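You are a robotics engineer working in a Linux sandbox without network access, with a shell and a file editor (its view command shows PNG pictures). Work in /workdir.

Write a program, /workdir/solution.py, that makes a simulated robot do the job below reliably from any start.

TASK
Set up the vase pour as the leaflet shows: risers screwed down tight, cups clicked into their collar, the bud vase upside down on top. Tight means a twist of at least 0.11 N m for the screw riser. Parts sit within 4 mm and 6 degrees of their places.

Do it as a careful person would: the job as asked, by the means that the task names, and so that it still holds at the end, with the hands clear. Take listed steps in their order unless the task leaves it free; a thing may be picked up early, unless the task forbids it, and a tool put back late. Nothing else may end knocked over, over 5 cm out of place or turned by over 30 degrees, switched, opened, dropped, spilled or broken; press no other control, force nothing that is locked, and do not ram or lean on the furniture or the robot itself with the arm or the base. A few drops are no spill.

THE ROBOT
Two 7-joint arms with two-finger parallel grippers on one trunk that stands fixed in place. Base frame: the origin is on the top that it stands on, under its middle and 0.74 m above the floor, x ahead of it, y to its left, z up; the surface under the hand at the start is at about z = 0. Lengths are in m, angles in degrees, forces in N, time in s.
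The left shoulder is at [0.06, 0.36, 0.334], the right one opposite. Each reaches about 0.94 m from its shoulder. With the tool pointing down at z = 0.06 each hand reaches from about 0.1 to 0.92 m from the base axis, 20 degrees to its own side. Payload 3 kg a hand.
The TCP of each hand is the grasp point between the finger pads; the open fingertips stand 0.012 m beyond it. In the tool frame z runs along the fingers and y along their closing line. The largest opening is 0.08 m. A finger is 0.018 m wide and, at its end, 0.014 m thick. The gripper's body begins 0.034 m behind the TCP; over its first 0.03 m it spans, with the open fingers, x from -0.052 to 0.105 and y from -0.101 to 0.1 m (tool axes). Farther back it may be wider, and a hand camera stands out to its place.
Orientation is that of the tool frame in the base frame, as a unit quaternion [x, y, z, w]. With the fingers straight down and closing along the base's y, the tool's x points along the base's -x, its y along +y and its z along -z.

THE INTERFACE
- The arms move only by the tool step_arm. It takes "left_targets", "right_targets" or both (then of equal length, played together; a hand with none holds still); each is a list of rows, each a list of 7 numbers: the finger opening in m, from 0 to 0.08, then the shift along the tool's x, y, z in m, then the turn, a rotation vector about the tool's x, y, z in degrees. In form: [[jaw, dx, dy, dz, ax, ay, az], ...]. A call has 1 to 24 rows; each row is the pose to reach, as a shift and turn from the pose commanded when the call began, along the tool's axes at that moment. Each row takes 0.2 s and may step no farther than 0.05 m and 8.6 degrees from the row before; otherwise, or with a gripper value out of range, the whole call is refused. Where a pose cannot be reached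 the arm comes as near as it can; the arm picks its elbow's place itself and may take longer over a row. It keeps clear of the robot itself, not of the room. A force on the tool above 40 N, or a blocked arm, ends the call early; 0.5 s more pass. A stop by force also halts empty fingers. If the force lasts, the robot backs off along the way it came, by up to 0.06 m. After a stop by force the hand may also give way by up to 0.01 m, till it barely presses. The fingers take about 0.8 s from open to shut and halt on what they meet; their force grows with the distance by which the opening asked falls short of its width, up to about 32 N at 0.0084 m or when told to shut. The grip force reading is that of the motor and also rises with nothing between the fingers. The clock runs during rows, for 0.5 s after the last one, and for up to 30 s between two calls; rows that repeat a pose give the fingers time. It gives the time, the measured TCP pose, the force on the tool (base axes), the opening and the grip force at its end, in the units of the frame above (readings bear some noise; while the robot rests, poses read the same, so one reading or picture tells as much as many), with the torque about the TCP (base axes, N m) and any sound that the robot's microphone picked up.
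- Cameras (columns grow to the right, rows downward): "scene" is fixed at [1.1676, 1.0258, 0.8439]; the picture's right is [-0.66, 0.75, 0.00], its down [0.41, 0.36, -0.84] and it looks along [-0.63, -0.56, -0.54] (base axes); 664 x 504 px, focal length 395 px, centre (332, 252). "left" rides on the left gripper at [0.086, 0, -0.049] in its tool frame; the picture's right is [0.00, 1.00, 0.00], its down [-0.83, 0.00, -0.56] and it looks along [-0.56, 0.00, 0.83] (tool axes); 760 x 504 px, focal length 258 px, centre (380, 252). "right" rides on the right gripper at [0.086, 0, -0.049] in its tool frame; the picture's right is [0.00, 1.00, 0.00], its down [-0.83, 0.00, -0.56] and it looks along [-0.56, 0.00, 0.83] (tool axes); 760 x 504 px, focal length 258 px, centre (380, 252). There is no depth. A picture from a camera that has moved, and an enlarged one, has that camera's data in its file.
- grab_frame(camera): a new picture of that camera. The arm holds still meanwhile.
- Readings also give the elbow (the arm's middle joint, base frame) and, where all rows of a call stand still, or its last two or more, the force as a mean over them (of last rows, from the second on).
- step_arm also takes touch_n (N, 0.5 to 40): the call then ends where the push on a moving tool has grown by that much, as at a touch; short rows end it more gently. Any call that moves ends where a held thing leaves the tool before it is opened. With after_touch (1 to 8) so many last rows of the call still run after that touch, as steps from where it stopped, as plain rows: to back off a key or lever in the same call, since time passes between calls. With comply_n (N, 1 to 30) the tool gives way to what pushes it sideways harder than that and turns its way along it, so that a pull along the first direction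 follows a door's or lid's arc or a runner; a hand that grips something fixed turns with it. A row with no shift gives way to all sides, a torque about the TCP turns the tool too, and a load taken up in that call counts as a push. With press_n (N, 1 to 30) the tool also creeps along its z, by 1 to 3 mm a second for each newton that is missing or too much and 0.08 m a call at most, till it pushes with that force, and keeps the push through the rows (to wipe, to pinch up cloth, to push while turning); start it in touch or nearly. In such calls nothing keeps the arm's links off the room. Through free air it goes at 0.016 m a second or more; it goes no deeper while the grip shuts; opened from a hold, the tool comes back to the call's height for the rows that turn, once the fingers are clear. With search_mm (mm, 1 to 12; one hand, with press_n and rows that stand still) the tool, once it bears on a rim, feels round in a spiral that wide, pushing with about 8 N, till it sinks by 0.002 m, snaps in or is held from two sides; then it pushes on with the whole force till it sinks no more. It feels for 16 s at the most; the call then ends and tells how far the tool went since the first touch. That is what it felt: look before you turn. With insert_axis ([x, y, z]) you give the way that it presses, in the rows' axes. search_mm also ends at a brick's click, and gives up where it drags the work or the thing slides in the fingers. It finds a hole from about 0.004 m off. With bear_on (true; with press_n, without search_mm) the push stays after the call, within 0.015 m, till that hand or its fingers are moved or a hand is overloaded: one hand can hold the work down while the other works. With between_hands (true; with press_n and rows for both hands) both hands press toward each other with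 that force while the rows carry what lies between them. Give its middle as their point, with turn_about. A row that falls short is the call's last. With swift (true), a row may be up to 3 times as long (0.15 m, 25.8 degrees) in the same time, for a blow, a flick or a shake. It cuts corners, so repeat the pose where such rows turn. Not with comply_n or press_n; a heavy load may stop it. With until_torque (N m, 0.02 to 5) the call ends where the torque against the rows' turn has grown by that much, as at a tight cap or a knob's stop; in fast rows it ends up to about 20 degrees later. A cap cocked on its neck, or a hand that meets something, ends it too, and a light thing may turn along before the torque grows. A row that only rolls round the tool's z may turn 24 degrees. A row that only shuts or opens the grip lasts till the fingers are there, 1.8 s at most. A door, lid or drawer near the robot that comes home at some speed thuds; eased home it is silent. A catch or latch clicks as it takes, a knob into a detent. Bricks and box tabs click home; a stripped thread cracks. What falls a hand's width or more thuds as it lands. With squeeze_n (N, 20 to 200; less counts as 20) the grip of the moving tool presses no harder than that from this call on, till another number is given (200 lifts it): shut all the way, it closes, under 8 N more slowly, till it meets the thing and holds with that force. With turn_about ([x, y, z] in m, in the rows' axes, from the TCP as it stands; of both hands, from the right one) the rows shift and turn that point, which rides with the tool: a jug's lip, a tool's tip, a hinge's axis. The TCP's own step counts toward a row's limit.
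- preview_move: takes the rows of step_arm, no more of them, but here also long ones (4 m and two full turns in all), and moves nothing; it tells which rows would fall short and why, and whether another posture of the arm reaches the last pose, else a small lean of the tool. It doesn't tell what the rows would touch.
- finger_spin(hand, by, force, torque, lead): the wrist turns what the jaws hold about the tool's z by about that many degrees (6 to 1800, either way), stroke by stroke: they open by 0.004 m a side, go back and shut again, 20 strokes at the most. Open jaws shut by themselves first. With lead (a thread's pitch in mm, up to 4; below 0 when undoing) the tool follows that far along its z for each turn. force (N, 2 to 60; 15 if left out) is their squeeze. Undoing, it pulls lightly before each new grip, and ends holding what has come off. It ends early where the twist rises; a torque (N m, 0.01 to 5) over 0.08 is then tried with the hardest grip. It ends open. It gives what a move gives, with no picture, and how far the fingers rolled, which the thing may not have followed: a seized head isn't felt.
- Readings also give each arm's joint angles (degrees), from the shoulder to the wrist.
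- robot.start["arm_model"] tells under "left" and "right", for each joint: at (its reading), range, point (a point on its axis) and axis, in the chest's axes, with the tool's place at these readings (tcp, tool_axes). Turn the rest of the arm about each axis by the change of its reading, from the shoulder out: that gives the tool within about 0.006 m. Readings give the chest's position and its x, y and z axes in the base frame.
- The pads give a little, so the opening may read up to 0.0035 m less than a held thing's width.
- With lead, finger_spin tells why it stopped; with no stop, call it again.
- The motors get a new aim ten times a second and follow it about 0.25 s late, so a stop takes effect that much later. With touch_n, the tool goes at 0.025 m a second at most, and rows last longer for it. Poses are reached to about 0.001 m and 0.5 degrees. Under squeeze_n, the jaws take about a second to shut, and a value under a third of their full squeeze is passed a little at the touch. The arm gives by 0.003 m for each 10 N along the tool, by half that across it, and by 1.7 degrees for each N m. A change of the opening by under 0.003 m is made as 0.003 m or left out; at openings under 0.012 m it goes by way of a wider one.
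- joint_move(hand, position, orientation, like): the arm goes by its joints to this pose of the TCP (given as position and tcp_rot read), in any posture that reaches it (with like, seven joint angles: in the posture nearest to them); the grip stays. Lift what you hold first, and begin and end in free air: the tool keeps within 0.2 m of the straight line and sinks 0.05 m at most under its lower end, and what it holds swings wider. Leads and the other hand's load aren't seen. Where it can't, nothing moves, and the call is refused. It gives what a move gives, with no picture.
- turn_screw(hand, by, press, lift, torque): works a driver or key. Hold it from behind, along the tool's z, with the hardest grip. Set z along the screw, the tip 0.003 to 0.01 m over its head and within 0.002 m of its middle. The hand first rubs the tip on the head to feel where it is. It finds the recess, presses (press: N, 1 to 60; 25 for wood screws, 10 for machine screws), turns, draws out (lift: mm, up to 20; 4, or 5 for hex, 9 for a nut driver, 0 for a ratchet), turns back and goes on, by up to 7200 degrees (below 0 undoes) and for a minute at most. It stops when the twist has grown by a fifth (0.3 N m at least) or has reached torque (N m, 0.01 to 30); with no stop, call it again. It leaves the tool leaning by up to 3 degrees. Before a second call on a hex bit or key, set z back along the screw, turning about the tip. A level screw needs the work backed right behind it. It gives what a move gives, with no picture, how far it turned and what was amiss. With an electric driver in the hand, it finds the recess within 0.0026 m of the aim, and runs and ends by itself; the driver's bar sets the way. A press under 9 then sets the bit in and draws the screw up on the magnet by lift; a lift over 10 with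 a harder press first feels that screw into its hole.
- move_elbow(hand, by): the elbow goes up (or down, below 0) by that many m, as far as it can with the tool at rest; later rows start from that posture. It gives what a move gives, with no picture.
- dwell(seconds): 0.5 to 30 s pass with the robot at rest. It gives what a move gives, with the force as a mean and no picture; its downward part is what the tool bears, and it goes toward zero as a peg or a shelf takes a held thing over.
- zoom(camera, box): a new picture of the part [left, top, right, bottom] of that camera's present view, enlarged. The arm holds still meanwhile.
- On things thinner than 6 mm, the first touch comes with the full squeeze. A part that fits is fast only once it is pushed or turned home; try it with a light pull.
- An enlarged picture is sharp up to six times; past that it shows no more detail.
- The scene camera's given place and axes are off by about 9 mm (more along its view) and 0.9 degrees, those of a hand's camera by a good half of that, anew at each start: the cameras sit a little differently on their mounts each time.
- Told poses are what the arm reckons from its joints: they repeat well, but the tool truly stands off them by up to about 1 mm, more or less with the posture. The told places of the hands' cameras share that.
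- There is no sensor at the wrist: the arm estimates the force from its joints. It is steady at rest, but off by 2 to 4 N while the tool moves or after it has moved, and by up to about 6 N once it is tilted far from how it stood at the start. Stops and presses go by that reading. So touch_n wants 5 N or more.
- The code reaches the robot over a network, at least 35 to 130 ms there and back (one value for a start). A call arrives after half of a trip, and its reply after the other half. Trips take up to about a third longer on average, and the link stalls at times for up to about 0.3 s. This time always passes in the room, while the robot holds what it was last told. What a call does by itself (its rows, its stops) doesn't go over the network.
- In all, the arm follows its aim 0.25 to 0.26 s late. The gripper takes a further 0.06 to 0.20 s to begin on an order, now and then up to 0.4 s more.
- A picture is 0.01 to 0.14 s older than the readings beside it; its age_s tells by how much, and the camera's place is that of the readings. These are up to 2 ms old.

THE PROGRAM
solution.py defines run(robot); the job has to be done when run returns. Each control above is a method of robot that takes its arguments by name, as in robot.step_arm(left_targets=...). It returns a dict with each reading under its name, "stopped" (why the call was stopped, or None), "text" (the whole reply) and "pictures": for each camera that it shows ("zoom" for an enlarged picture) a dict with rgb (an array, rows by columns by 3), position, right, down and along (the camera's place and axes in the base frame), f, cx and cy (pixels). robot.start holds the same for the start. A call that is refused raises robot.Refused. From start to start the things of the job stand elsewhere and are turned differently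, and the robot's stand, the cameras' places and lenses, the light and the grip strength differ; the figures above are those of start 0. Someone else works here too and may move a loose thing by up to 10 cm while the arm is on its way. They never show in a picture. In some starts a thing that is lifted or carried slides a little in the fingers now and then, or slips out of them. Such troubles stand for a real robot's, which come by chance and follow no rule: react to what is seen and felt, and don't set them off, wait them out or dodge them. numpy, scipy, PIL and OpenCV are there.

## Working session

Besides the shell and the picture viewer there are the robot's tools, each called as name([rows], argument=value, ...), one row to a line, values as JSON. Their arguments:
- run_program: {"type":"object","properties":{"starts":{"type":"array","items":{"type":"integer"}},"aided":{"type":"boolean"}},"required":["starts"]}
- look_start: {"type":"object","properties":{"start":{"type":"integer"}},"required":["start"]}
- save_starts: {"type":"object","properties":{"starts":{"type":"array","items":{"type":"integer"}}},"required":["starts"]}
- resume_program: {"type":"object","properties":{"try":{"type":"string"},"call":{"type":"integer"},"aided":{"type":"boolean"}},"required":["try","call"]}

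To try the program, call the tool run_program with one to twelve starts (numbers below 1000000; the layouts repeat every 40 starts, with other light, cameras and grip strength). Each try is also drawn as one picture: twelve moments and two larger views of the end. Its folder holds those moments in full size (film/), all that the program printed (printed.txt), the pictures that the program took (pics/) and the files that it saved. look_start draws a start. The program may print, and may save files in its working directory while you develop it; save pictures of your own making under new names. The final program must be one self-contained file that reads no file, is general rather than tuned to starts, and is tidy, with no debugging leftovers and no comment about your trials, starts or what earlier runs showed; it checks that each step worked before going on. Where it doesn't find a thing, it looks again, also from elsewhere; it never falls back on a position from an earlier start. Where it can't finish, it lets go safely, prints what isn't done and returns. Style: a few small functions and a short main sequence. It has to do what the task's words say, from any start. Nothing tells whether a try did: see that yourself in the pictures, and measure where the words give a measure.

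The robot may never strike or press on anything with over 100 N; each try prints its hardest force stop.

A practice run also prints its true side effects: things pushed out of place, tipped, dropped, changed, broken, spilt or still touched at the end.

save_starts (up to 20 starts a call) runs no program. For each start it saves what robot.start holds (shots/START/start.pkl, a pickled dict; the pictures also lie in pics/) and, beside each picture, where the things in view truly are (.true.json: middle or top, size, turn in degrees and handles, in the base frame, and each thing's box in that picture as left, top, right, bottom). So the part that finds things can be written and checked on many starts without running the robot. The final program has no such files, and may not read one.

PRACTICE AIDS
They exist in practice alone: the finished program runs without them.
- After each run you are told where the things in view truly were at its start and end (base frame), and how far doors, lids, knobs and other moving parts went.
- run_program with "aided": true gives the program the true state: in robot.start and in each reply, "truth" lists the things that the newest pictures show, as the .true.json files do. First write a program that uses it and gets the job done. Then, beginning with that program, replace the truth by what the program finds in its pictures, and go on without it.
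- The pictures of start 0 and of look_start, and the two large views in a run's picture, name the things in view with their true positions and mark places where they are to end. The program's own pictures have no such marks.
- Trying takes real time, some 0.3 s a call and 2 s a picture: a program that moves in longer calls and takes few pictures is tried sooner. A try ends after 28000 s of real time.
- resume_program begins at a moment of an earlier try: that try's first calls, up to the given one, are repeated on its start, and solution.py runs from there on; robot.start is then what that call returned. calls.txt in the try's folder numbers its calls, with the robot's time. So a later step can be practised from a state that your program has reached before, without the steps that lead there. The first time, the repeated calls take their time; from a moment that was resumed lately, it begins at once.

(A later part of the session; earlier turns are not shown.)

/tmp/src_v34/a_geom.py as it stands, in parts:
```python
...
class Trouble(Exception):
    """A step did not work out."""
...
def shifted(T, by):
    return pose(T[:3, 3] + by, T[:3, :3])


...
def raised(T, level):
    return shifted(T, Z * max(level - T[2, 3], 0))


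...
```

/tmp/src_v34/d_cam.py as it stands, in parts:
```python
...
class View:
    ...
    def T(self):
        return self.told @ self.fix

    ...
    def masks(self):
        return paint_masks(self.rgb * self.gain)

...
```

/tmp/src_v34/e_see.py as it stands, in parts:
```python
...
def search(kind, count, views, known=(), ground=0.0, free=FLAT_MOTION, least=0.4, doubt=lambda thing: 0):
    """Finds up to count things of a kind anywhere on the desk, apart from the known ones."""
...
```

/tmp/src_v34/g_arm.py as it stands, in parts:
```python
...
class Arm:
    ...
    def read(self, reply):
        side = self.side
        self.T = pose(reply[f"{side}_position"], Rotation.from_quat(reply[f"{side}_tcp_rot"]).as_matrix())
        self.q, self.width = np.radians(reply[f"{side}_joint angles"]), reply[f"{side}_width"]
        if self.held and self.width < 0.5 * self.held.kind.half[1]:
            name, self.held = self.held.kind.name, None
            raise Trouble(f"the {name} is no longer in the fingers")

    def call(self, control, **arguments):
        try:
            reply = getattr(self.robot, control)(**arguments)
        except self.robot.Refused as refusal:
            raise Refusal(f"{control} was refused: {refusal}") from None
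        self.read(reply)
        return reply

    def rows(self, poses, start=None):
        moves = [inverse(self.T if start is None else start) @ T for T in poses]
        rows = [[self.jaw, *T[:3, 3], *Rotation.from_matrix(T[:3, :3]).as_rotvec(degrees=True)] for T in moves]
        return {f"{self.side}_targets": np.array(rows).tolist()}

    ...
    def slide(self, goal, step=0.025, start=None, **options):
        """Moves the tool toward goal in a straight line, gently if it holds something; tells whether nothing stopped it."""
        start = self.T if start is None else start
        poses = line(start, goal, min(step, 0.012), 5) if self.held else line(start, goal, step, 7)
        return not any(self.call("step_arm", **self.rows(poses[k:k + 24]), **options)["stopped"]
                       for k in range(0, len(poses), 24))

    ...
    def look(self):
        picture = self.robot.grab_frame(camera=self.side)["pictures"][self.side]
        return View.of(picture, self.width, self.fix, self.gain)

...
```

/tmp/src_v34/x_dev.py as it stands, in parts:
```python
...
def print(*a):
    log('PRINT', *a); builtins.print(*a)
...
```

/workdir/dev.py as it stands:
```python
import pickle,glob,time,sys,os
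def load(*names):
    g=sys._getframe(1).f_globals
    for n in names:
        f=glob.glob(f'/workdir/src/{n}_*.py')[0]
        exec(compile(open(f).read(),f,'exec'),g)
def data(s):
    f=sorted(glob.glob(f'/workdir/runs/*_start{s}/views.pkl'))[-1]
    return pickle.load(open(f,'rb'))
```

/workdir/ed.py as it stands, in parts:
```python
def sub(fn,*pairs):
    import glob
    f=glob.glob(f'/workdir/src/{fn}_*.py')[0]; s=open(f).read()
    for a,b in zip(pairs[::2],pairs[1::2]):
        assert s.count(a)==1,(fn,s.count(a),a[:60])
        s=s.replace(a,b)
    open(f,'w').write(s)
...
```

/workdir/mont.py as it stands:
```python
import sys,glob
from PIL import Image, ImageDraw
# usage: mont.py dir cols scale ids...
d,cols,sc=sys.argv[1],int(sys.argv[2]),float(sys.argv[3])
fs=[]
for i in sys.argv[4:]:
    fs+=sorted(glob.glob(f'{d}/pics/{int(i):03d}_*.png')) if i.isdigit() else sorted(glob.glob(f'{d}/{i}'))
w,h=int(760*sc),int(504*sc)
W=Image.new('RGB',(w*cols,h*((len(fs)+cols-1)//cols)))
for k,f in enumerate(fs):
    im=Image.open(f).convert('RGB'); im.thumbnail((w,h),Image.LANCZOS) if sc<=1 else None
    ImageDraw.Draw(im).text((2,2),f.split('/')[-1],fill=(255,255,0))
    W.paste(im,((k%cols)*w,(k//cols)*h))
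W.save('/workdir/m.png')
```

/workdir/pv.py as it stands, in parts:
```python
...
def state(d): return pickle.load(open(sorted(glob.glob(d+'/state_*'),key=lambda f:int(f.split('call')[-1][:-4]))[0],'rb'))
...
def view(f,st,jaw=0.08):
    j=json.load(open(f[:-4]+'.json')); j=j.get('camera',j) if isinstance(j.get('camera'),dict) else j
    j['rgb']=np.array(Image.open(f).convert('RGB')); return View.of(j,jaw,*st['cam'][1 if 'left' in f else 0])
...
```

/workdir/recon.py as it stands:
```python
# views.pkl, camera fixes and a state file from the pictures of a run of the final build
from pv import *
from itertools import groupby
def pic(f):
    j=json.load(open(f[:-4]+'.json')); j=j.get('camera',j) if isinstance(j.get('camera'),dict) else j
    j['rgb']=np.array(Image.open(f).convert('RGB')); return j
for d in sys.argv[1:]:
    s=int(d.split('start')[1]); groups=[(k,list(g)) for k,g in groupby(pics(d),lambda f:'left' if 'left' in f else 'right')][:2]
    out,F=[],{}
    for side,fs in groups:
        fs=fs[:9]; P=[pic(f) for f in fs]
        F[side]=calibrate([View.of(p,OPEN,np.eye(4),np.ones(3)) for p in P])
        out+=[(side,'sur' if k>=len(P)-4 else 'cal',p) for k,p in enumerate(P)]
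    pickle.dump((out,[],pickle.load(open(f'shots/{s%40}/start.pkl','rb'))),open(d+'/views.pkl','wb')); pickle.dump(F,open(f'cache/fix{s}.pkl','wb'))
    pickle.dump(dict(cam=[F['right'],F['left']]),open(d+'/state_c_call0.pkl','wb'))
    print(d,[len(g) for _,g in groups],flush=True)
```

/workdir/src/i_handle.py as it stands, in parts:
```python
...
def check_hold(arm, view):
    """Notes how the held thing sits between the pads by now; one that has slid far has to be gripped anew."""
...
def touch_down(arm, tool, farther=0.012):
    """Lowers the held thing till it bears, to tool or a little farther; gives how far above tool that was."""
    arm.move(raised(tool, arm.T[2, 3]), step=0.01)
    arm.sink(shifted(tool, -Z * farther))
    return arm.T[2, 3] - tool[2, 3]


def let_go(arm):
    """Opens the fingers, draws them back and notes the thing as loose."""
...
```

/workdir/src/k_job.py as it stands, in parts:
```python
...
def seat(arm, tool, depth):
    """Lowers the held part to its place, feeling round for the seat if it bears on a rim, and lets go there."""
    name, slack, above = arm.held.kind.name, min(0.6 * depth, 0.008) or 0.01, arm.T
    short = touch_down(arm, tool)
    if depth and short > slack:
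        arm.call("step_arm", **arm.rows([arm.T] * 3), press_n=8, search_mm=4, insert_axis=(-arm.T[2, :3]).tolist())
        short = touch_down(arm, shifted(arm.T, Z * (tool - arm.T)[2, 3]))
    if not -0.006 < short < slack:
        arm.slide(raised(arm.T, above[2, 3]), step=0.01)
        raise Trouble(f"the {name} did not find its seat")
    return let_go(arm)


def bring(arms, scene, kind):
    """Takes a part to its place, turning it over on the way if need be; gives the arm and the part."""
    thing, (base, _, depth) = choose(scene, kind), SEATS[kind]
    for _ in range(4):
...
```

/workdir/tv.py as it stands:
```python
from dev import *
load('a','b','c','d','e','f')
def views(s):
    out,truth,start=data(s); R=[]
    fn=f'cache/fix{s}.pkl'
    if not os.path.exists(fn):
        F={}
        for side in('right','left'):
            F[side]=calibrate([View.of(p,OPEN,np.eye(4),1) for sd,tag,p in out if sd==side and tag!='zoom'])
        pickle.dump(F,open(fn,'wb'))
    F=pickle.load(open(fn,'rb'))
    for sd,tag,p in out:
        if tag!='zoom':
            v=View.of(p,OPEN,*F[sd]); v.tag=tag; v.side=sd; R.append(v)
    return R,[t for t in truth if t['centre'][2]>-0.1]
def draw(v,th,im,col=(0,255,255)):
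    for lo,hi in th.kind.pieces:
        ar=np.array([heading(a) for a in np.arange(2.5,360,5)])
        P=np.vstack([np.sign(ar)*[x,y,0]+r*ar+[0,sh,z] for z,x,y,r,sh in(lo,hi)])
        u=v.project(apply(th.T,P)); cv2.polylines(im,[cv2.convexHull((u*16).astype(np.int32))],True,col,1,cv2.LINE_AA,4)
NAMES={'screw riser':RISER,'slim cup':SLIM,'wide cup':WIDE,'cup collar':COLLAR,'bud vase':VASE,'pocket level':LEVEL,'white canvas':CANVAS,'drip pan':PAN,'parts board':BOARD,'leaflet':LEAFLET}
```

```bash
cd /workdir && cat src/c_shape.py src/d_cam.py; cat t60.py; cat t59.py
```

```text
# ---------------------------------------------------------------- shapes

CORNERS = np.array([[x, y, z] for x in (-1, 1) for y in (-1, 1) for z in (-1, 1)], float)


def lathed(*profile):
    """The sections of a round thing, from (height, radius) pairs in mm."""
    return np.array([[z, 0, 0, r, 0] for z, r in profile]) / 1000


def slab(length, width, height, radius=0, top=None, lean=0):
    """The sections of a boxy thing, in mm; top is its length and width up there, lean the top's shift along y."""
    return np.array([[z, x / 2 - radius, y / 2 - radius, radius, shift]
                     for z, (x, y), shift in ((0, (length, width), 0), (height, top or (length, width), lean))]) / 1000


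class Kind:
    """A shape as a stack of tapering pieces along z, with its origin at half height."""

    def __init__(self, name, paint, sections):
        self.name, self.paint, self.height, self.round = name, paint, sections[-1, 0], not sections[0, 1]
        sections = sections - [self.height / 2, 0, 0, 0, 0]
        self.pieces = [(low, high) for low, high in zip(sections, sections[1:]) if high[0] > low[0]]
        around = np.array([heading(a) for a in np.arange(11.25, 360, 22.5)])
        square = np.clip(around * 1.7, -1, 1)
        self.skin = np.vstack([square * [x, y, 0] + r * around + [0, shift, z] for low, high in self.pieces
                               for z, x, y, r, shift in np.linspace(low, high, 2 + int((high[0] - low[0]) / 0.02))])
        self.reach = np.linalg.norm(self.skin, axis=1).max()
        self.half = np.abs(sections[:, [1, 2, 0]]).max(0) + sections[:, 3].max() * (X + Y)

    def distance(self, p):
        """Signed distance of points, given in the thing's own frame, from its surface."""
        best = np.inf
        for low, high in self.pieces:
            share = np.clip((p[..., 2] - low[0]) / (high[0] - low[0]), 0, 1)
            x, y, r, shift = (low[k] + share * (high[k] - low[k]) if high[k] != low[k] else low[k] for k in (1, 2, 3, 4))
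            side = corner_distance(np.abs(p[..., 0]) - x, np.abs(p[..., 1] - shift) - y) - r
            best = np.minimum(best, corner_distance(side, np.maximum(low[0] - p[..., 2], p[..., 2] - high[0])))
        return best


def corner_distance(a, b):
    return np.sqrt(np.maximum(a, 0) ** 2 + np.maximum(b, 0) ** 2) + np.minimum(np.maximum(a, b), 0)


@dataclass(eq=False)
class Thing:
    kind: Kind
    T: np.ndarray

    @property
    def middle(self):
        return self.T[:3, 3]

    @property
    def axis(self):
        return self.T[:3, 2]

    @property
    def skin(self):
        return apply(self.T, self.kind.skin)

    def distance(self, points):
        return self.kind.distance(apply(inverse(self.T), points))


def cuboid(middle, size, frame=np.eye(4)):
    """A plain obstacle, given in m."""
    return Thing(Kind("obstacle", None, slab(*np.multiply(size, 1000))), frame @ pose(middle))


def post(foot, radius, height, frame=np.eye(4)):
    kind = Kind("obstacle", None, lathed((0, radius * 1000), (height * 1000, radius * 1000)))
    return Thing(kind, frame @ pose(foot + Z * height / 2))


# Each part is described the way up in which it is built in.
RISER = Kind("riser", "red", lathed((0, 17.9), (35, 17.9), (35, 5.8), (45, 4.5)))
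SLIM = Kind("slim cup", "red", lathed((0, 15.7), (4, 14.7), (115, 18.4)))
WIDE = Kind("wide cup", "red", lathed((0, 35), (2, 35), (2, 33.2), (66, 21.8), (75, 21.6)))
COLLAR = Kind("collar", "green", lathed((0, 27.5), (14, 27.5), (14, 20.3), (25, 20.3)))
VASE = Kind("vase", "blue", lathed((0, 28.8), (34, 24.2), (104, 25.2)))
LEVEL = Kind("level", "level", slab(97, 15.6, 27))
CANVAS = Kind("canvas", "white", slab(150, 100, 17, top=(202, 151.5)))  # Only its top face shows white.
PAN = Kind("pan", "grey", slab(234, 179, 20, 17, top=(273, 218)))
BOARD = Kind("board", "board", slab(290, 220, 9))
LEAFLET = Kind("leaflet", "grey", slab(423, 193, 265, top=(423, 10), lean=-52))
STUDS = np.array([[x, y, 0] for x in (-0.0635, 0.0635) for y in (-0.038, 0.038)])
STUD_TIP, FINGERTIP = 0.028, 0.012


def finger_boxes(jaw):
    """Middles and half sizes of the boxes that hold the fingers, in the tool frame."""
    links = [(0.007, 0.003, 0.007, 0.009), (0.012, -0.012, 0.007, 0.007), (0.017, -0.022, 0.008, 0.006),
             (0.019, -0.034, 0.009, 0.008)]
    return [(np.array([0, side * (jaw / 2 + y), z]), np.array([0.0095, dy, dz]))
            for side in (-1, 1) for y, z, dy, dz in links]


# ---------------------------------------------------------------- cameras

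MOUNT = pose([0.086, 0, -0.049], axes([-0.5625, 0, 0.8269], Y))
DESK_COLOUR = np.array([132, 110, 87])


def paint_masks(rgb):
    """Which pixels of a white-balanced picture show which paint; gleams and stains within a patch belong to it."""
    image = np.log(cv2.GaussianBlur(rgb.astype(np.float32), (0, 0), 0.7) + 6)
    warm, yellow, light = image[..., 0] - image[..., 1], image[..., 1] - image[..., 2], image[..., 1] - np.log(116)
    green, blue = (warm < -0.06) & (yellow > 0.12), (warm < -0.07) & (yellow < 0.12)
    wood = (np.abs(warm - 0.22) < 0.14) & (yellow > 0.12) & (light > -0.9)
    usual = cv2.blur((light + yellow) * wood, (251, 251)) / (cv2.blur(wood * 1.0, (251, 251)) + 1e-6)
    glass = (warm < np.where(light < -0.1, 0.08, -0.05)) & (yellow < 0.35) & (light > -1.1)
    glass &= cv2.blur(blue * 1.0, (61, 61)) > 0.02
    brightest = cv2.dilate(light, np.ones((11, 11)))
    pink = warm - 1.5 * np.abs(yellow) > 0.14
    masks = {"red": (warm > 0.45) | pink, "green": green, "blue": blue | glass, "teal": warm < -0.08,
             "level": green | ((light < -0.55) & (warm + yellow < 0.3)), "grey": warm + yellow < 0.22,
             "white": (warm + yellow < 0.22) & (light > np.maximum(brightest - 0.13, 0.25)),
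             "wood": wood, "board": wood & (light + yellow > usual + 0.1),
             "yellow": (np.abs(warm) < 0.15) & (yellow > 0.6) & (light > 0)}
    for paint, mask in masks.items():
        _, labels, stats, _ = cv2.connectedComponentsWithStats((~mask).astype(np.uint8), connectivity=4)
        holes = stats[:, cv2.CC_STAT_AREA] < {"grey": 8000, "wood": 300}.get(paint, 1200)
        masks[paint] = (mask | holes[labels]).astype(np.uint8)
    return masks


@dataclass
class View:
    """A picture with its camera: told is the reported pose, fix corrects the mount and gain the colours."""
    rgb: np.ndarray
    told: np.ndarray
    f: float
    middle: np.ndarray
    jaw: float
    fix: np.ndarray
    gain: np.ndarray

    @classmethod
    def of(cls, picture, jaw, fix, gain):
        rot = Rotation.from_matrix(np.transpose([picture[k] for k in ("right", "down", "along")])).as_matrix()
        middle = np.array([picture["cx"], picture["cy"]]) - 0.5
        return cls(np.asarray(picture["rgb"], np.uint8), pose(picture["position"], rot), picture["f"], middle, jaw, fix, gain)

    @cached_property
    def T(self):
        return self.told @ self.fix

    @property
    def eye(self):
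        return self.T[:3, 3]

    @cached_property
    def masks(self):
        return paint_masks(self.rgb * self.gain)

    @cached_property
    def coloured(self):
        return self.masks["red"] | self.masks["green"] | self.masks["blue"]

    @cached_property
    def clear(self):
        """Mask of the pixels that the camera's own hand does not hide."""
        mask = np.ones(self.rgb.shape[:2], np.uint8)
        tool = self.told @ inverse(MOUNT)
        for middle, half in [*finger_boxes(self.jaw), ([0, 0, -0.055], [0.024, 0.1, 0.018])]:
            corners = apply(tool, middle + CORNERS * (np.array(half) + 0.0012))
            cv2.fillConvexPoly(mask, cv2.convexHull(self.project(corners).astype(np.int32)), 0)
        return mask

    def project(self, points):
        local = apply(inverse(self.T), points)
        return np.clip(self.middle + self.f * local[..., :2] / np.maximum(local[..., 2:], 1e-3), -5000, 5000)

    def rays(self, pixels):
        flat = (np.asarray(pixels, float) - self.middle) / self.f
        return unit(np.concatenate([flat, np.ones_like(flat[..., :1])], -1) @ self.T[:3, :3].T)

    def sample(self, image, points):
        """What an image of this view holds at a grid or a list of points in the room; 0 outside the picture."""
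        pixels = self.project(points).astype(np.float32)
        values = cv2.remap(image, pixels.reshape(-1, *pixels.shape[-2:]), None, cv2.INTER_LINEAR)
        return values.reshape(pixels.shape[:-1] + image.shape[2:])


def eye_pose(eye, yaw, pitch):
    """The tool pose that puts the hand's camera at eye."""
    rot = downward(yaw, pitch)
    return pose(eye - rot @ MOUNT[:3, 3], rot)


def floor_grid(x_range, y_range, z, pitch):
    x, y = np.meshgrid(np.arange(*x_range, pitch), np.arange(*y_range, pitch), indexing="ij")
    return np.stack([x, y, np.full_like(x, z)], -1)


def track_marks(views, reach):
    """Follows paint marks near the middle of the table through the views: pixels, NaN where unseen."""
    pitch, half = 0.0008, 11
    grid = floor_grid((0.25, 0.8), (-0.45, 0.45), 0.006, pitch)
    maps, valid = [], []
    for view in views:
        lab = view.sample(cv2.cvtColor(view.rgb.astype(np.float32) / 255, cv2.COLOR_RGB2LAB), grid)
        maps.append(lab * np.float32([0.3, 1, 1]))
        valid.append(cv2.erode(view.sample(view.clear, grid), np.ones((2 * half + 1,) * 2)))
    edge = half + reach + 1
    tracks = []
    for first in range(0, len(views), 2):
        inner = np.pad(valid[first][edge:-edge, edge:-edge], edge)
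        marks = cv2.goodFeaturesToTrack(maps[first][..., 1] - 0.5 * maps[first][..., 2], 100, 0.003, 9, mask=inner, blockSize=9)
        for col, row in marks[:, 0].astype(int):
            patch = maps[first][row - half:row + half + 1, col - half:col + half + 1]
            track = np.full((len(views), 2), np.nan)
            for k, view in enumerate(views):
                match = cv2.matchTemplate(maps[k][row - edge:row + edge + 1, col - edge:col + edge + 1], patch, cv2.TM_CCOEFF_NORMED)
                i, j = np.array(np.unravel_index(match[1:-1, 1:-1].argmax(), (2 * reach + 1,) * 2)) + 1
                if match[i, j] > 0.85 and valid[k][row + i - reach - 1, col + j - reach - 1]:
                    di, dj = vertex(*match[i - 1:i + 2, j]), vertex(*match[i, j - 1:j + 2])
                    track[k] = view.project(grid[row, col] + pitch * np.array([i + di - reach - 1, j + dj - reach - 1, 0]))
            if np.isfinite(track[:, 0]).sum() >= 4:
                tracks.append(track)
    return np.array(tracks)


def vertex(before, peak, after):
    """Where the parabola through three even samples has its top."""
    return np.clip(0.5 * (after - before) / np.maximum(2 * peak - before - after, 1e-9), -1, 1)


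def ray_misses(views, tracks):
    """By how far each ray misses the point where the rays of its track meet best."""
    seen = np.isfinite(tracks[..., 0])
    rays = np.stack([view.rays(np.nan_to_num(tracks[:, k])) for k, view in enumerate(views)], 1)
    eyes = np.array([view.eye for view in views])
    across = (np.eye(3) - rays[..., None] * rays[..., None, :]) * seen[..., None, None]
    points = np.linalg.solve(across.sum(1), np.einsum("tvij,vj->ti", across, eyes)[..., None])[..., 0]
    return np.einsum("tvij,tvj->tvi", across, points[:, None] - eyes), points


def calibrate(views):
    """The correction of a hand camera's mount under which its views agree, and the gain that evens out its colours."""
    v = np.zeros(6)
    for reach in (22, 6):
        tracks = track_marks([replace(view, fix=nudge(v)) for view in views], reach)
        if len(tracks) < 12:
            raise Trouble("too few marks on the table to calibrate a hand camera")

        def misses(v):
            return ray_misses([replace(view, fix=nudge(v)) for view in views], tracks)[0]

        for limit in (0.002, 0.0008, 0.0006):
            v = least_squares(lambda v: np.r_[misses(v).ravel(), v * 0.005], v, loss="cauchy", f_scale=limit / 2).x
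            worst = np.linalg.norm(misses(v), axis=2).max(1)
            tracks = tracks[worst <= max(2 * limit, np.median(worst))]
    grid = floor_grid((0.35, 0.7), (-0.5, 0.5), 0, 0.01)
    desk = np.vstack([view.sample(view.rgb, grid)[view.sample(view.clear, grid) > 0] for view in views])
    return nudge(v), DESK_COLOUR / np.median(desk, 0)


from mock import *
from collections import Counter
sc=Scene(); balls0=None
class A: pass
arm=A(); arm.scene=sc; arm.chain=Chain(data(0)[2],'right')
for kind in (RISER,SLIM,WIDE,COLLAR,VASE,LEVEL):
    C=Counter()
    for grip,cost in grips_for(Thing(kind,np.eye(4)))+side_grips(kind)[1::2]:
        if kind is LEVEL and abs(grip[0,3])>0.02: continue
        balls=hand_balls(opening(kind,grip)); ok=None
        for lean in (0,8,16,24,36):
            tilts={0,180,90+lean,90-lean,lean-90,-lean-90}
            fr=[(rested(kind,turn(Y,t),np.array([0.5,-0.3,0])),0) for t in tilts]
            if ranked(arm,fr,grip,balls): ok=lean; break
        C[ok]+=1
        if ok is None and C[None]<6: print('   ',kind.name,grip[:3,3].round(3),grip[:3,2].round(2),grip[:3,1].round(2))
    print(kind.name,dict(C))
from mock import *
import mock
sc=get_scene(25); F=pickle.load(open('cache/fix25.pkl','rb'))
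for t in [*sc.loose,sc.pan,*sc.boards]: t.kind=KINDS[t.kind.name]
for k in [RISER]*4+[CANVAS,LEVEL,WIDE,COLLAR,SLIM]:
    th=next(t for t in sc.loose if t.kind is k); th.T=place_of(sc,k)
    if k is RISER: th.T[2,3]=0.035
    sc.loose.remove(th); sc.built.append(th)
sc.loose[0].T=place_of(sc,VASE)
tt=lambda t:(t.kind.name,t.T,t.kind.half)
pickle.dump(dict(cam=[F['right'],F['left']],pan=sc.pan.T,desk=sc.desk,**{k:[tt(t) for t in getattr(sc,k)] for k in('fixed','boards','built','loose')}),open('/tmp/st25.pkl','wb'))
```

```bash
cd /workdir && cat t58.py | head -40; python3 - <<'E'
import glob,re
from collections import Counter
N=Counter();S=Counter()
for f in sorted(glob.glob('runs/0[12]*/log.txt')+glob.glob('runs/03*/log.txt')):
    L=open(f).read().split('\n'); kind=None; plan=''
    for i,l in enumerate(L):
        m=re.search(r'=== STEP \d+ (.*) cpu',l)
        if m: kind=m.group(1); N[kind]+=1
        if ' plan ' in l: plan=l
        if 'search_mm' in l and kind!='riser':
            S[kind]+=1
            print(f.split('/')[1],kind,plan.split(' ',1)[1][:70]); 
            for k in range(i-1,i+4): print('     ',L[k][:230])
print(N,S)
E
```

```text
import sys; sys.argv=sys.argv[:3]
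src=open('t57.py').read().split('for i in range(int')[0]; exec(src)
for i in range(8):
    s=int(rng.choice([*range(12),*range(20,32)])); kind,up=[(SLIM,1),(LEVEL,0),(LEVEL,1),(VASE,1),(RISER,1),(WIDE,1),(COLLAR,0)][i%7]
    sc=tweak(s,kind,up)
thing=next(t for t in sc.loose if t.kind is kind); scene=sc
print(sc.desk[:,0].round(2).tolist(), bearing(sc.pan.T[:3,0]))
length = bearing(thing.axis)
others = [other for other in scene.obstacles() if other is not thing and other not in scene.boards]
for veer, far in product((0, 8, -8, 180, 172, 188), (0.04, 0.07, 0.1)):
        shift = far * heading(length + veer)
        track = thing.skin + Z * 0.002 + np.linspace(0, shift, 8)[:, None]
        gaps = scene.gaps(np.insert(track, 3, 0, 2), [thing])
        before, after = np.min([other.distance(track[[0, -1]]) for other in others], 0).clip(0, 0.035).mean(1)
        print(shift.round(3),(gaps-np.minimum(gaps[0], 0)).min().round(4),round(scene.inland(thing.middle + shift),3),round(after-before,4))
016_start0 fit_riser plan right riser tool tilt 0 cam z -0.00 pitch 0 at [327.6 -205.8 29.2
      89|149 lowered, above goal 7.3
      90|154    step_arm {'press_n': 8, 'search_mm': 4} r [569.7 74.4 49.4] w34.2 F[0.9, 1.7, -0.8] Tz0.22 ['the right tool went since the first touch: [0.0018, 0.0029, -0.0087]', 'stopped in row 3 (right hand): it sank and bears again,
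      91|156    step_arm  r [569.7 74.4 49.3] w50.2 F[-0.1, 0.5, 1.6] Tz0.2 
      92|157    step_arm  r [572.4 78.8 109.9] w50.2 F[0.3, -1.2, -0.2] Tz0.06 
      93|158    step_arm  r [572.6 78.8 109.8] w50.2 F[0.3, -1.1, -0.3] Tz0.07 
017_start1 fit_riser plan right riser tool tilt 0 cam z -0.00 pitch 0 at [600.9 -323.7 34.0
      153|557 lowered, above goal 6.6
      154|560    step_arm {'press_n': 8, 'search_mm': 4} r [387.3 51.7 45.2] w34.4 F[0.0, -2.2, -1.0] Tz0.1 ['the right tool went since the first touch: [-0.0003, 0.0003, -0.0064]', 'stopped in row 3 (right hand): it sank and bears agai
      155|561    step_arm {'touch_n': 5} r [387.2 51.6 45.2] w34.4 F[0.0, -2.8, -1.9] Tz0.11 ["stopped in row 1 (right hand): the force on the tool changed by as much as was asked; the commanded pose now lies on the row's line, as far a
      155|561 lowered, above goal 0.2
      156|562    step_arm  r [387.2 51.6 45.1] w50.3 F[0.1, -2.5, -1.5] Tz0.08 
017_start1 fit_riser plan right riser tool tilt 0 cam z -0.00 pitch 0 at [602.5 -326.5 34.0
      211|802 lowered, above goal 7.1
      212|805    step_arm {'press_n': 8, 'search_mm': 4} r [399.6 -26.0 44.7] w34.6 F[0.8, -1.8, 0.1] Tz0.15 ['the right tool went since the first touch: [-0.0006, -0.0002, -0.0068]', 'stopped in row 3 (right hand): it sank and bears ag
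      213|806    step_arm {'touch_n': 5} r [399.7 -26.0 44.7] w34.6 F[0.5, -2.1, -0.4] Tz0.14 ["stopped in row 2 (right hand): the force on the tool changed by as much as was asked; the commanded pose now lies on the row's line, as far 
      213|806 lowered, above goal -0.3
      214|807    step_arm  r [399.7 -25.9 44.6] w50.5 F[0.6, -1.6, 0.3] Tz0.14 
017_start12 fit_riser plan right riser tool tilt 0 cam z -0.00 pitch 0 at [631.1 -358.9 34.0
      153|252 lowered, above goal 6.9
      154|254    step_arm {'press_n': 8, 'search_mm': 4} r [590.6 -44.3 45.2] w34.4 F[0.5, -0.1, 3.5] Tz0.14 ['the right tool went since the first touch: [-0.0005, -0.0005, -0.0066]', 'stopped in row 3 (right hand): it sank and bears ag
      155|255    step_arm {'touch_n': 5} r [590.4 -44.4 45.3] w34.4 F[1.0, 0.5, -1.8] Tz0.1 
      156|256    step_arm {'touch_n': 5} r [591.0 -44.3 45.9] w34.4 F[0.8, 0.3, 2.9] Tz0.1 
      156|256 lowered, above goal 0.9
017_start14 fit_riser plan right riser tool tilt 0 cam z -0.00 pitch 0 at [466.2 -327.7 34.0
      84|141 lowered, above goal 7.4
      85|143    step_arm {'press_n': 8, 'search_mm': 4} r [527.7 -75.6 45.7] w35.2 F[-0.1, 0.6, 0.7] Tz-0.03 ['the right tool went since the first touch: [-0.0004, -0.0003, -0.0064]', 'stopped in row 3 (right hand): it sank and bears ag
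      86|144    step_arm {'touch_n': 5} r [527.7 -75.6 45.7] w35.2 F[0.8, 1.1, -2.3] Tz-0.03 
      87|145    step_arm {'touch_n': 5} r [527.7 -75.6 45.7] w35.2 F[-1.2, -0.1, 2.7] Tz-0.03 
      87|145 lowered, above goal 0.7
028_start1 slim cup plan right slim cup tool tilt 21 cam z 0.36 pitch 67 at [451.9 -268.6 
      408|1301 lowered, above goal 8.2
      409|1308    step_arm {'press_n': 8, 'search_mm': 4} r [459.8 25.4 216.3] w35.2 F[0.4, -2.5, 0.2] ['the right tool went since the first touch: [0.0017, 0.0035, -0.0074]', 'stopped in row 3 (right hand): it sank and bears again, or 
      410|1309    step_arm {'touch_n': 5} r [459.9 25.5 216.2] w35.2 F[1.1, -2.3, 0.3] ["stopped in row 3 (right hand): the force on the tool changed by as much as was asked; the commanded pose now lies on the row's line, as far along a
      410|1309 lowered, above goal 0.6
      411|1310    step_arm  r [459.9 25.5 216.2] w51.1 F[1.1, -2.2, -1.5]  
032_start81 collar plan right collar tool tilt 0 cam z -0.00 pitch 0 at [453.4 -389.3 36.
      419|1326 lowered, above goal 13.0
      420|1343    step_arm {'press_n': 8, 'search_mm': 4} r [456.3 27.1 160.6] w49.2 F[-0.4, 0.7, 8.2] ['the right tool went since the first touch: [-0.0002, 0.0011, -0.001]'] 
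      421|1345    step_arm {'touch_n': 5} r [456.5 26.8 161.1] w49.2 F[0.6, -0.1, 1.5] ["stopped in row 3 (right hand): the force on the tool changed by as much as was asked; the commanded pose now lies on the row's line, as far along a
      421|1345 lowered, above goal 2.6
      422|1346    step_arm  r [455.9 26.5 160.9] w69.2 F[1.4, -0.1, -0.2]  
032_start83 slim cup plan right slim cup tool tilt 21 cam z 0.36 pitch 67 at [559.6 -153.2 
      475|1397 lowered, above goal 6.7
      476|1402    step_arm {'press_n': 8, 'search_mm': 4} r [558.7 47.9 215.6] w35.1 F[2.3, -2.4, 0.4] ['the right tool went since the first touch: [0.0012, -0.0025, -0.0062]', 'stopped in row 3 (right hand): it sank and bears again, or
      477|1403    step_arm {'touch_n': 5} r [559.3 47.8 215.9] w35.1 F[1.0, -3.0, 0.5] ["stopped in row 3 (right hand): the force on the tool changed by as much as was asked; the commanded pose now lies on the row's line, as far along a
      477|1403 lowered, above goal 0.3
      478|1404    step_arm  r [558.3 47.8 214.8] w51.0 F[2.3, -1.8, -2.5]  
Counter({'riser': 338, 'canvas': 171, 'vase': 66, 'level': 63, 'slim cup': 62, 'wide cup': 59, 'collar': 51, 'fit_riser': 18, 'outer': 8, 'stand_on_canvas': 4, 'click_on': 4, 'fit_canvas': 2, 'cap_with_vase': 2}) Counter({'fit_riser': 5, 'slim cup': 2, 'collar': 1})
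```

```bash
cd /workdir && python3 - <<'E'
from ed import *
sub('k', '''    short = touch_down(arm, tool)
    if depth and short > slack:
        arm.call("step_arm", **arm.rows([arm.T] * 3), press_n=8, search_mm=4, insert_axis=(-arm.T[2, :3]).tolist())
        short = touch_down(arm, shifted(arm.T, Z * (tool - arm.T)[2, 3]))
    if not -0.006 < short < slack:
        arm.slide(raised(arm.T, above[2, 3]), step=0.01)
        raise Trouble(f"the {name} did not find its seat")
    return let_go(arm)
''', '''    try:
        short = touch_down(arm, tool)
        if depth and short > slack:
            arm.call("step_arm", **arm.rows([arm.T] * 3), press_n=8, search_mm=4, insert_axis=(-arm.T[2, :3]).tolist())
            short = touch_down(arm, shifted(arm.T, Z * (tool - arm.T)[2, 3]))
            check_hold(arm, arm.look())
        if not -0.006 < short < slack:
            raise Trouble(f"the {name} did not find its seat")
    except Trouble:
        arm.slide(raised(arm.T, above[2, 3]), step=0.01)
        raise
    return let_go(arm)
''')
E
grep -n "def seat" -A20 src/k_job.py | head -5
cat > t61.py <<'E'
import glob,sys
d='runs/'+sys.argv[1]
C=[l.split() for l in open(d+'/calls.txt') if l[0].isdigit()]
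P=[p.split('/')[-1] for p in sorted(glob.glob(d+'/pics/*.png')) if not p.split('/')[-1].startswith('000')]
k=0;out=[];t0=0
for c in C:
    t=float(c[1])
    if c[3]=='grab_frame': out.append('[%s:%s]'%(c[0],P[k][:5])); k+=1
    else: out.append(c[3][0]+('%.0f'%(t-t0) if t-t0>5 else ''))
    t0=t
a,b=map(int,sys.argv[2:4]); print(' '.join(out[a:b]))
E
python3 t61.py 038_start37 0 900; echo; python3 t61.py 038_start101 0 400
```

```text
51:def seat(arm, tool, depth):
52-    """Lowers the held part to its place, feeling round for the seat if it bears on a rim, and lets go there."""
53-    name, slack, above = arm.held.kind.name, min(0.6 * depth, 0.008) or 0.01, arm.T
54-    try:
55-        short = touch_down(arm, tool)
j j [3:004_r] j [5:006_r] j [7:009_r] j [9:011_r] j [11:013_r] j [13:016_r] j [15:018_r] j [17:020_r] j9 j [20:024_l] j [22:027_l] j [24:029_l] j [26:031_l] j [28:034_l] j [30:036_l] j [32:038_l] j [34:041_l] j15 [36:044_r] j [38:046_r] j j [41:050_r] j [43:052_r] s j6 [46:057_r] s s [49:060_r] s [51:063_r] s j7 s [55:068_r] s s s s s s j [63:078_r] j [65:081_r] j [67:083_r] j [69:085_r] s j [72:089_r] s s [75:093_r] s [77:095_r] s s s [81:100_r] s s s s s s s j s f66 f65 f44 s s s j s s s s s s j [105:129_r] j [107:131_r] j j [110:134_r] j [112:136_r] s j [115:139_r] s j [118:143_r] j [120:145_r] j [122:147_r] j [124:149_r] j [126:151_l] j [128:153_l] j [130:155_l] j [132:157_l] j [134:160_r] j [136:162_r] j j [139:165_r] j [141:167_r] s j s [145:171_r] s s [148:175_r] s [150:177_r] s s5 s s [155:182_r] s s s s s s s s s j s s f66 f65 f35 s s j s s s s s j [180:211_r] j [182:213_r] j [184:215_r] j [186:217_r] s j [189:220_r] s s [192:223_r] s [194:225_r] s s6 s s [199:231_r] s s s s s s s j s s f65 f63 f36 s s j s s s s s j [222:257_r] j [224:259_r] j [226:261_r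] j [228:263_r] s j [231:266_r] s s [234:269_r] s [236:271_r] s j s j [241:276_r] j [243:278_r] j [245:281_r] j [247:283_r] j [249:285_l] j [251:287_l] j [253:289_l] j [255:291_l] j [257:293_r] j [259:295_r] j [261:297_r] j [263:299_r] s j5 s [267:303_r] s s [270:306_r] s [272:308_r] s j j s [277:314_r] s s s s s s s j j [287:324_r] j [289:326_r] j [291:328_r] j [293:330_r] s j [296:333_r] s s [299:336_r] s [301:338_r] s s5 s s [306:343_r] s s s s s s s j s f66 f65 f36 s s j s s s s s j [328:368_r] j [330:370_r] j j j [334:374_l] j [336:377_l] j8 j j j j [342:383_r] [343:384_l] s s s d s d s d s d s d s d s5 s s s s s s d s s j j j j [372:414_r] j [374:416_r] j [376:418_r] j [378:420_r] j [380:422_r] j [382:424_r] j [384:426_r] j [386:428_r] j [388:430_r] j [390:432_r] j [392:434_r] j [394:436_r] s j [397:439_r] s s [400:442_r] s [402:444_r] s s [405:447_r] s s s s s s j [413:455_r] j [415:457_r] j [417:459_r] j [419:461_r] j [421:464_r] j [423:466_r] s j s s s s s j [432:475_r] j [434:477_r] j [436:479_r] j [438:481_r] s j [441:484_r] s s [444:487_r] s [446:489_r] s s6 s s [451:494_r] s s s s s s s j j [461:504_r] j [463:507_r] j [465:509_r] j [467:511_r] s j6 s [471:515_r] s s [474:518_r] s [476:520_r] s s s [480:524_r] s s s s s s j j [489:533_r] j [491:535_r] j [493:537_r] j [495:539_r] j [497:541_r] j [499:543_r] j j [502:546_l] j [504:548_l] j [506:550_l] j [508:552_l] j j [511:555_r] j [513:557_r] j [515:559_r] j [517:561_r] s j [520:565_r] s s [523:568_r] s [525:570_r] s j j s5 [530:575_r] s s s s s s j [538:583_r] j [540:585_r] j [542:587_r] j [544:589_r] s j j j j s [551:596_r] s s [554:599_r] s [556:601_r] j j j j s [562:608_r] s s s s s s j [570:616_r] j [572:618_r] j j j [576:622_l] j [578:624_l] j [580:626_l] j [582:628_l] j [584:630_l] s s [587:633_l] s [589:635_l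] s j s [593:639_l] s s s s s j [600:646_l] j [602:648_l] j j [605:651_r] j [607:653_r] j [609:655_r] j [611:657_r] s j [614:660_r] s s [617:663_r] s [619:666_r] s s6 s s [624:671_r] s s s s s s j s s s s s s s s s j [642:689_r] j [644:691_r] s j s s s s s s s s s s j [658:705_r] j [660:707_r] j [662:709_r] j [664:711_r] j [666:713_r] j [668:715_r] s8 j [671:718_r] s s [674:722_r] s [676:724_r] s s5 s s [681:729_r] s s s s s s s j j s s s s s s s s s s s j [703:751_r] j [705:753_r] j j j j s [711:759_l] s j s [715:763_l] j [717:765_l] j [719:767_l] s9 j [722:770_l] s s [725:774_l] s [727:776_l] s8 s s5 s s [733:782_l] s s5 s5 s s s s s s j j [745:794_l] j [747:796_l] j j

j j [3:004_r] j [5:006_r] j [7:009_r] j [9:011_r] j [11:013_r] j [13:016_r] j [15:018_r] j [17:020_r] j8 j [20:024_l] j [22:027_l] j [24:029_l] j [26:031_l] j [28:034_l] j [30:036_l] j [32:038_l] j [34:041_l] j15 [36:044_r] j [38:046_r] j j [41:050_r] j [43:052_r] s j j s [48:059_r] s j j [52:064_r] j [54:066_r] j [56:069_r] j [58:071_r] j [60:074_l] j [62:076_l] j [64:079_l] j [66:081_l] j [68:084_r] j [70:086_r] j [72:088_r] j [74:091_r] s j [77:094_r] s s [80:098_r] s [82:100_r] s j j s [87:107_r] s s s s s s s j [96:117_r] j [98:120_r] j [100:122_r] j [102:124_r] s j [105:128_r] s s [108:131_r] s [110:133_r] s s5 s s [115:139_r] s s s s s s s j s f69 f66 f38 s s j s s s s s j [137:165_r] j [139:167_r] j j [142:170_r] j [144:173_r] s s j j s [150:179_r] s s [153:182_r] s [155:184_r] s s5 s s [160:190_r] s s s s s s s s s j j s s f68 f66 f37 s s j s s s s s j [186:220_r] j [188:222_r] j j [191:225_r] j [193:227_r] s j [196:230_r] s s [199:233_r] s [201:236_r] s s5 s s [206:241_r] s s s s s s j s f68 f66 f38 s s j s s s s s j [227:265_r] j [229:267_r] j [231:269_r] j [233:271_r] s j [236:274_r] s s [239:277_r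] s [241:279_r] s s [244:282_r] s s s s s s j [252:291_r] j [254:293_r] j j [257:296_r] j [259:298_r] s j [262:301_r] s s [265:304_r] s [267:306_r] s s5 s s [272:311_r] s s s s s j j j [281:320_l] j [283:323_l] j [285:325_l] s s [288:328_l] s [290:330_l] s7 s s [294:334_l] s s s s s j j [302:342_l] j [304:344_l] j [306:346_l] j [308:348_l] s j s f70 f66 f26 s s s j s s s s s j s j [327:369_r] j [329:371_r] j [331:373_r] j [333:375_r] j s j [337:380_l] j [339:382_l] j [341:384_l] j [343:386_l] j [345:388_l] j [347:390_l] j [349:392_l] j [351:394_l] s j s s f14 s s j s s s s j j [366:409_r] j [368:411_r] j j s j [373:417_l] j [375:419_l] j6 j j j s6 j j [383:427_r] [384:428_l] s s s d s d s d s d s d s d s5 s
```

```bash
cd /workdir && python3 mont.py runs/038_start37 4 0.47 479 481 484 487 489 494 504 507 509 511 515 520 524 533 535 537 555 565 570 575
```

```text
(no output)
```

View /workdir/m.png

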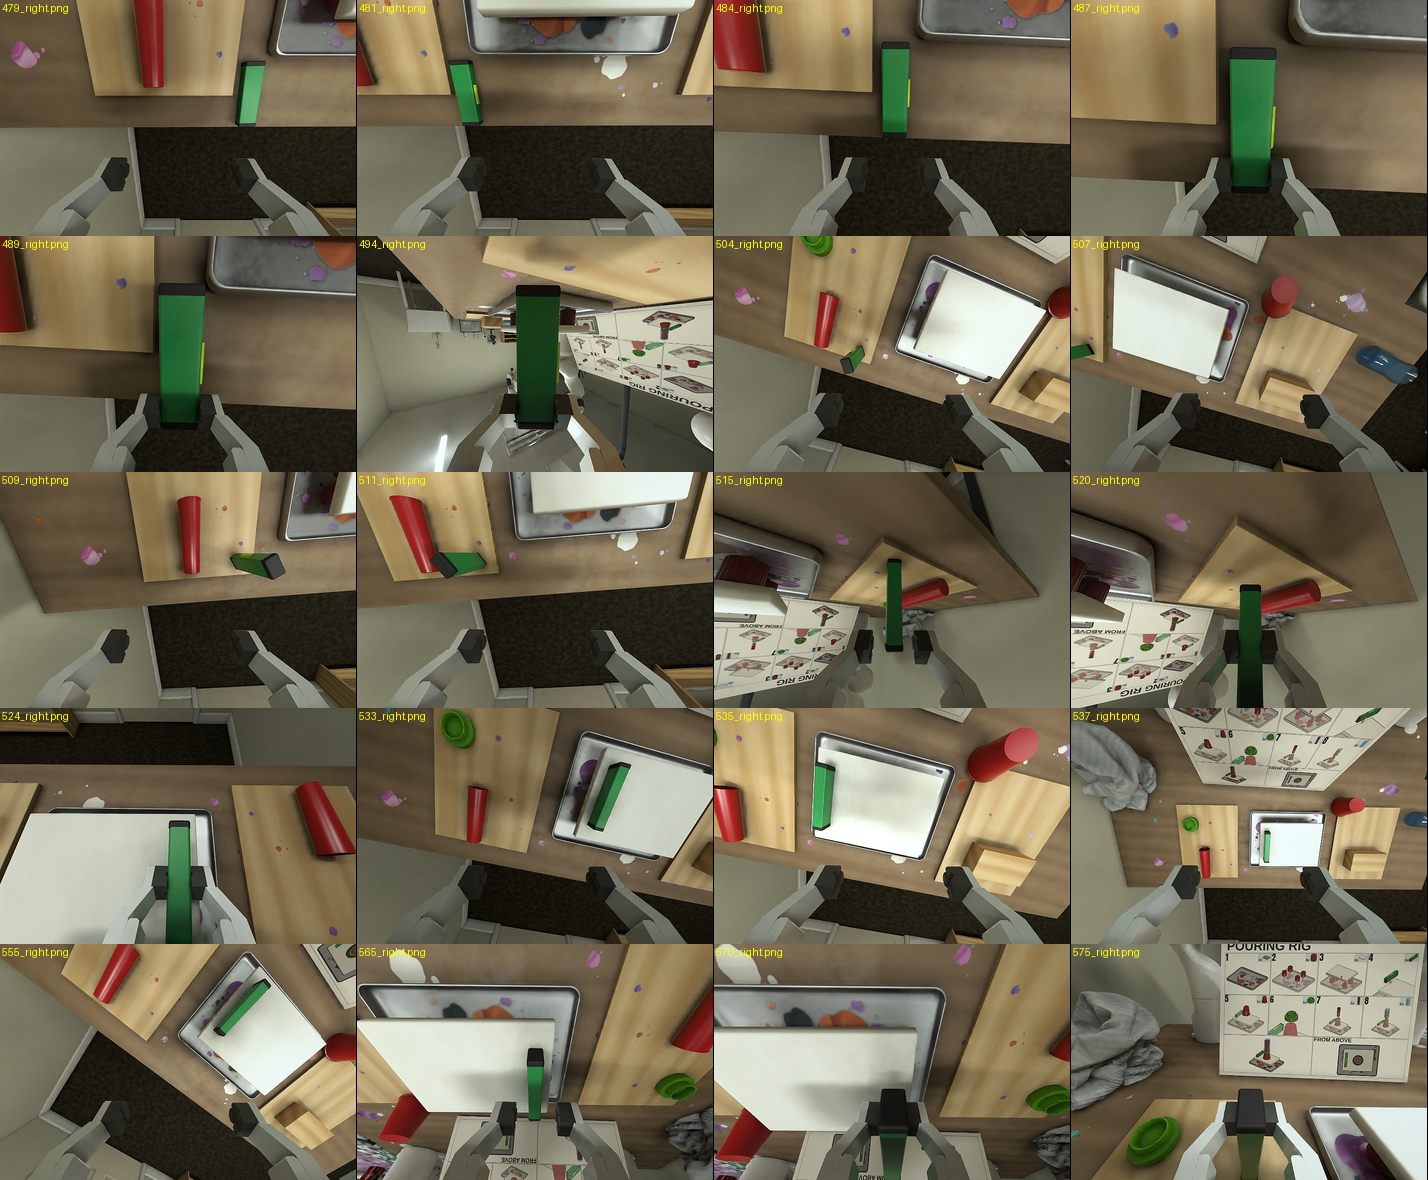

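```bash
cd /workdir && timeout 500 python3 recon.py runs/038_start37 && cat pv.py | head -40 && cat > t62.py <<'E'
from pv import *
d='runs/038_start37'; st=state(d)
vs=[view(d+'/pics/%d_right.png'%n,st) for n in (509,511)]
W=[]
for v,(x,y) in zip(vs,((545,190),(220,185))):
    crop=lambda a:cv2.resize(a[y-45:y+55,x-70:x+70],None,fx=5,fy=5,interpolation=cv2.INTER_NEAREST)
    im=np.log(cv2.GaussianBlur((v.rgb*v.gain).astype(np.float32),(0,0),0.7)+6)
    warm,yel,light=im[...,0]-im[...,1],im[...,1]-im[...,2],im[...,1]-np.log(116)
    m=(np.abs(warm)<0.2)&(yel>0.6); mm=np.zeros_like(m); mm[y-45:y+55,x-70:x+70]=1; m&=mm
    print(m.sum(),np.percentile(warm[m],[10,50,90]).round(2),np.percentile(yel[m],[10,50,90]).round(2),np.percentile(light[m],[10,50,90]).round(2))
    W.append(np.vstack([crop(v.rgb),crop(np.dstack([v.masks['yellow']*255,m*255,m*0]).astype(np.uint8))]))
Image.fromarray(np.hstack(W)).save('m.png')
E
python3 t62.py
```

```text
runs/038_start37 [8, 8]
# helpers: views from a run's saved pictures
from dev import *
load('a','b','c','d','e','f','g','h','i','j','k')
import json
from PIL import Image
exec('def draw'+open('tv.py').read().split('def draw')[1])
KINDS={k.name:k for k in(RISER,SLIM,WIDE,COLLAR,VASE,LEVEL,CANVAS,PAN,BOARD,LEAFLET)}
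def state(d): return pickle.load(open(sorted(glob.glob(d+'/state_*'),key=lambda f:int(f.split('call')[-1][:-4]))[0],'rb'))
def pics(d): return sorted((f for f in glob.glob(d+'/pics/*_*.png') if 'scene' not in f and '/000_' not in f),key=lambda f:int(f.split('/')[-1].split('_')[0]))
def view(f,st,jaw=0.08):
    j=json.load(open(f[:-4]+'.json')); j=j.get('camera',j) if isinstance(j.get('camera'),dict) else j
    j['rgb']=np.array(Image.open(f).convert('RGB')); return View.of(j,jaw,*st['cam'][1 if 'left' in f else 0])
def world(d,step,s):
    st=pickle.load(open(glob.glob(f'{d}/state_{step}_*')[0],'rb')); sc=Scene(); sc.pan,sc.desk=Thing(PAN,st['pan']),st['desk']
    for k in('fixed','boards','built','loose'): setattr(sc,k,[Thing(KINDS[n],T) if n in KINDS else cuboid((0,0,0),2*h,T) for n,T,h in st[k]])
    class R: start=pickle.load(open(f'shots/{s}/start.pkl','rb'))
    arms=[Arm(R,k,sc) for k in('right','left')]; arms[0].other,arms[1].other=arms[::-1]
    return arms,sc
import re
def grabs(d):
    """DEV call number -> picture file"""
    log=open(d+'/log.txt').read(); refused=[int(m) for m in re.findall(r'^(\d+)\|\d+ +REFUSED',log,re.M)]
    calls=[int(l.split()[0]) for l in open(d+'/calls.txt') if 'grab_frame' in l]
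    if not any('refused' in l for l in open(d+'/calls.txt')):
        out=[]
        for c in calls:
            for r in refused: c+= c>=r
            out.append(c)
        calls=out
    return dict(zip(calls,pics(d)))
def refits(pat,name=None):
    """close looks: (label, kind, estimate middle, truth middle, true tilt, true yaw, views)"""
    R=[]
    for d in sorted(glob.glob('runs/'+pat)):
        g=grabs(d); st=state(d); cs=sorted(g)
        for m in re.finditer(r'^(\d+)\|\d+ refit (.*?) \[(.*?)\] tilt (\S+) yaw (\S+) \| err \[(.*?)\] tilt (\S+) yaw (\S+) sup (\S+)',open(d+'/log.txt').read(),re.M):
            if name and m[2]!=name: continue
            n=int(m[1]); est=np.array(m[3].split(),float)/1000; tr=est-np.array(m[6].split(),float)/1000
            cc=[c for c in cs if c<=n][-2:]
            R.append(dict(label=f'{d[5:]}:{n}',kind=KINDS[m[2]],est=est,tilt=float(m[4]),yaw=float(m[5]),truth=tr,ttilt=float(m[7]),tyaw=float(m[8]),sup=float(m[9]),views=[view(g[c],st) for c in cc]))
262 [-0.17  0.03  0.05] [0.65 0.98 1.33] [-0.48 -0.29 -0.04]
7 [-0.18 -0.09 -0.06] [0.61 0.63 0.66] [-1.69 -1.64 -0.89]
```

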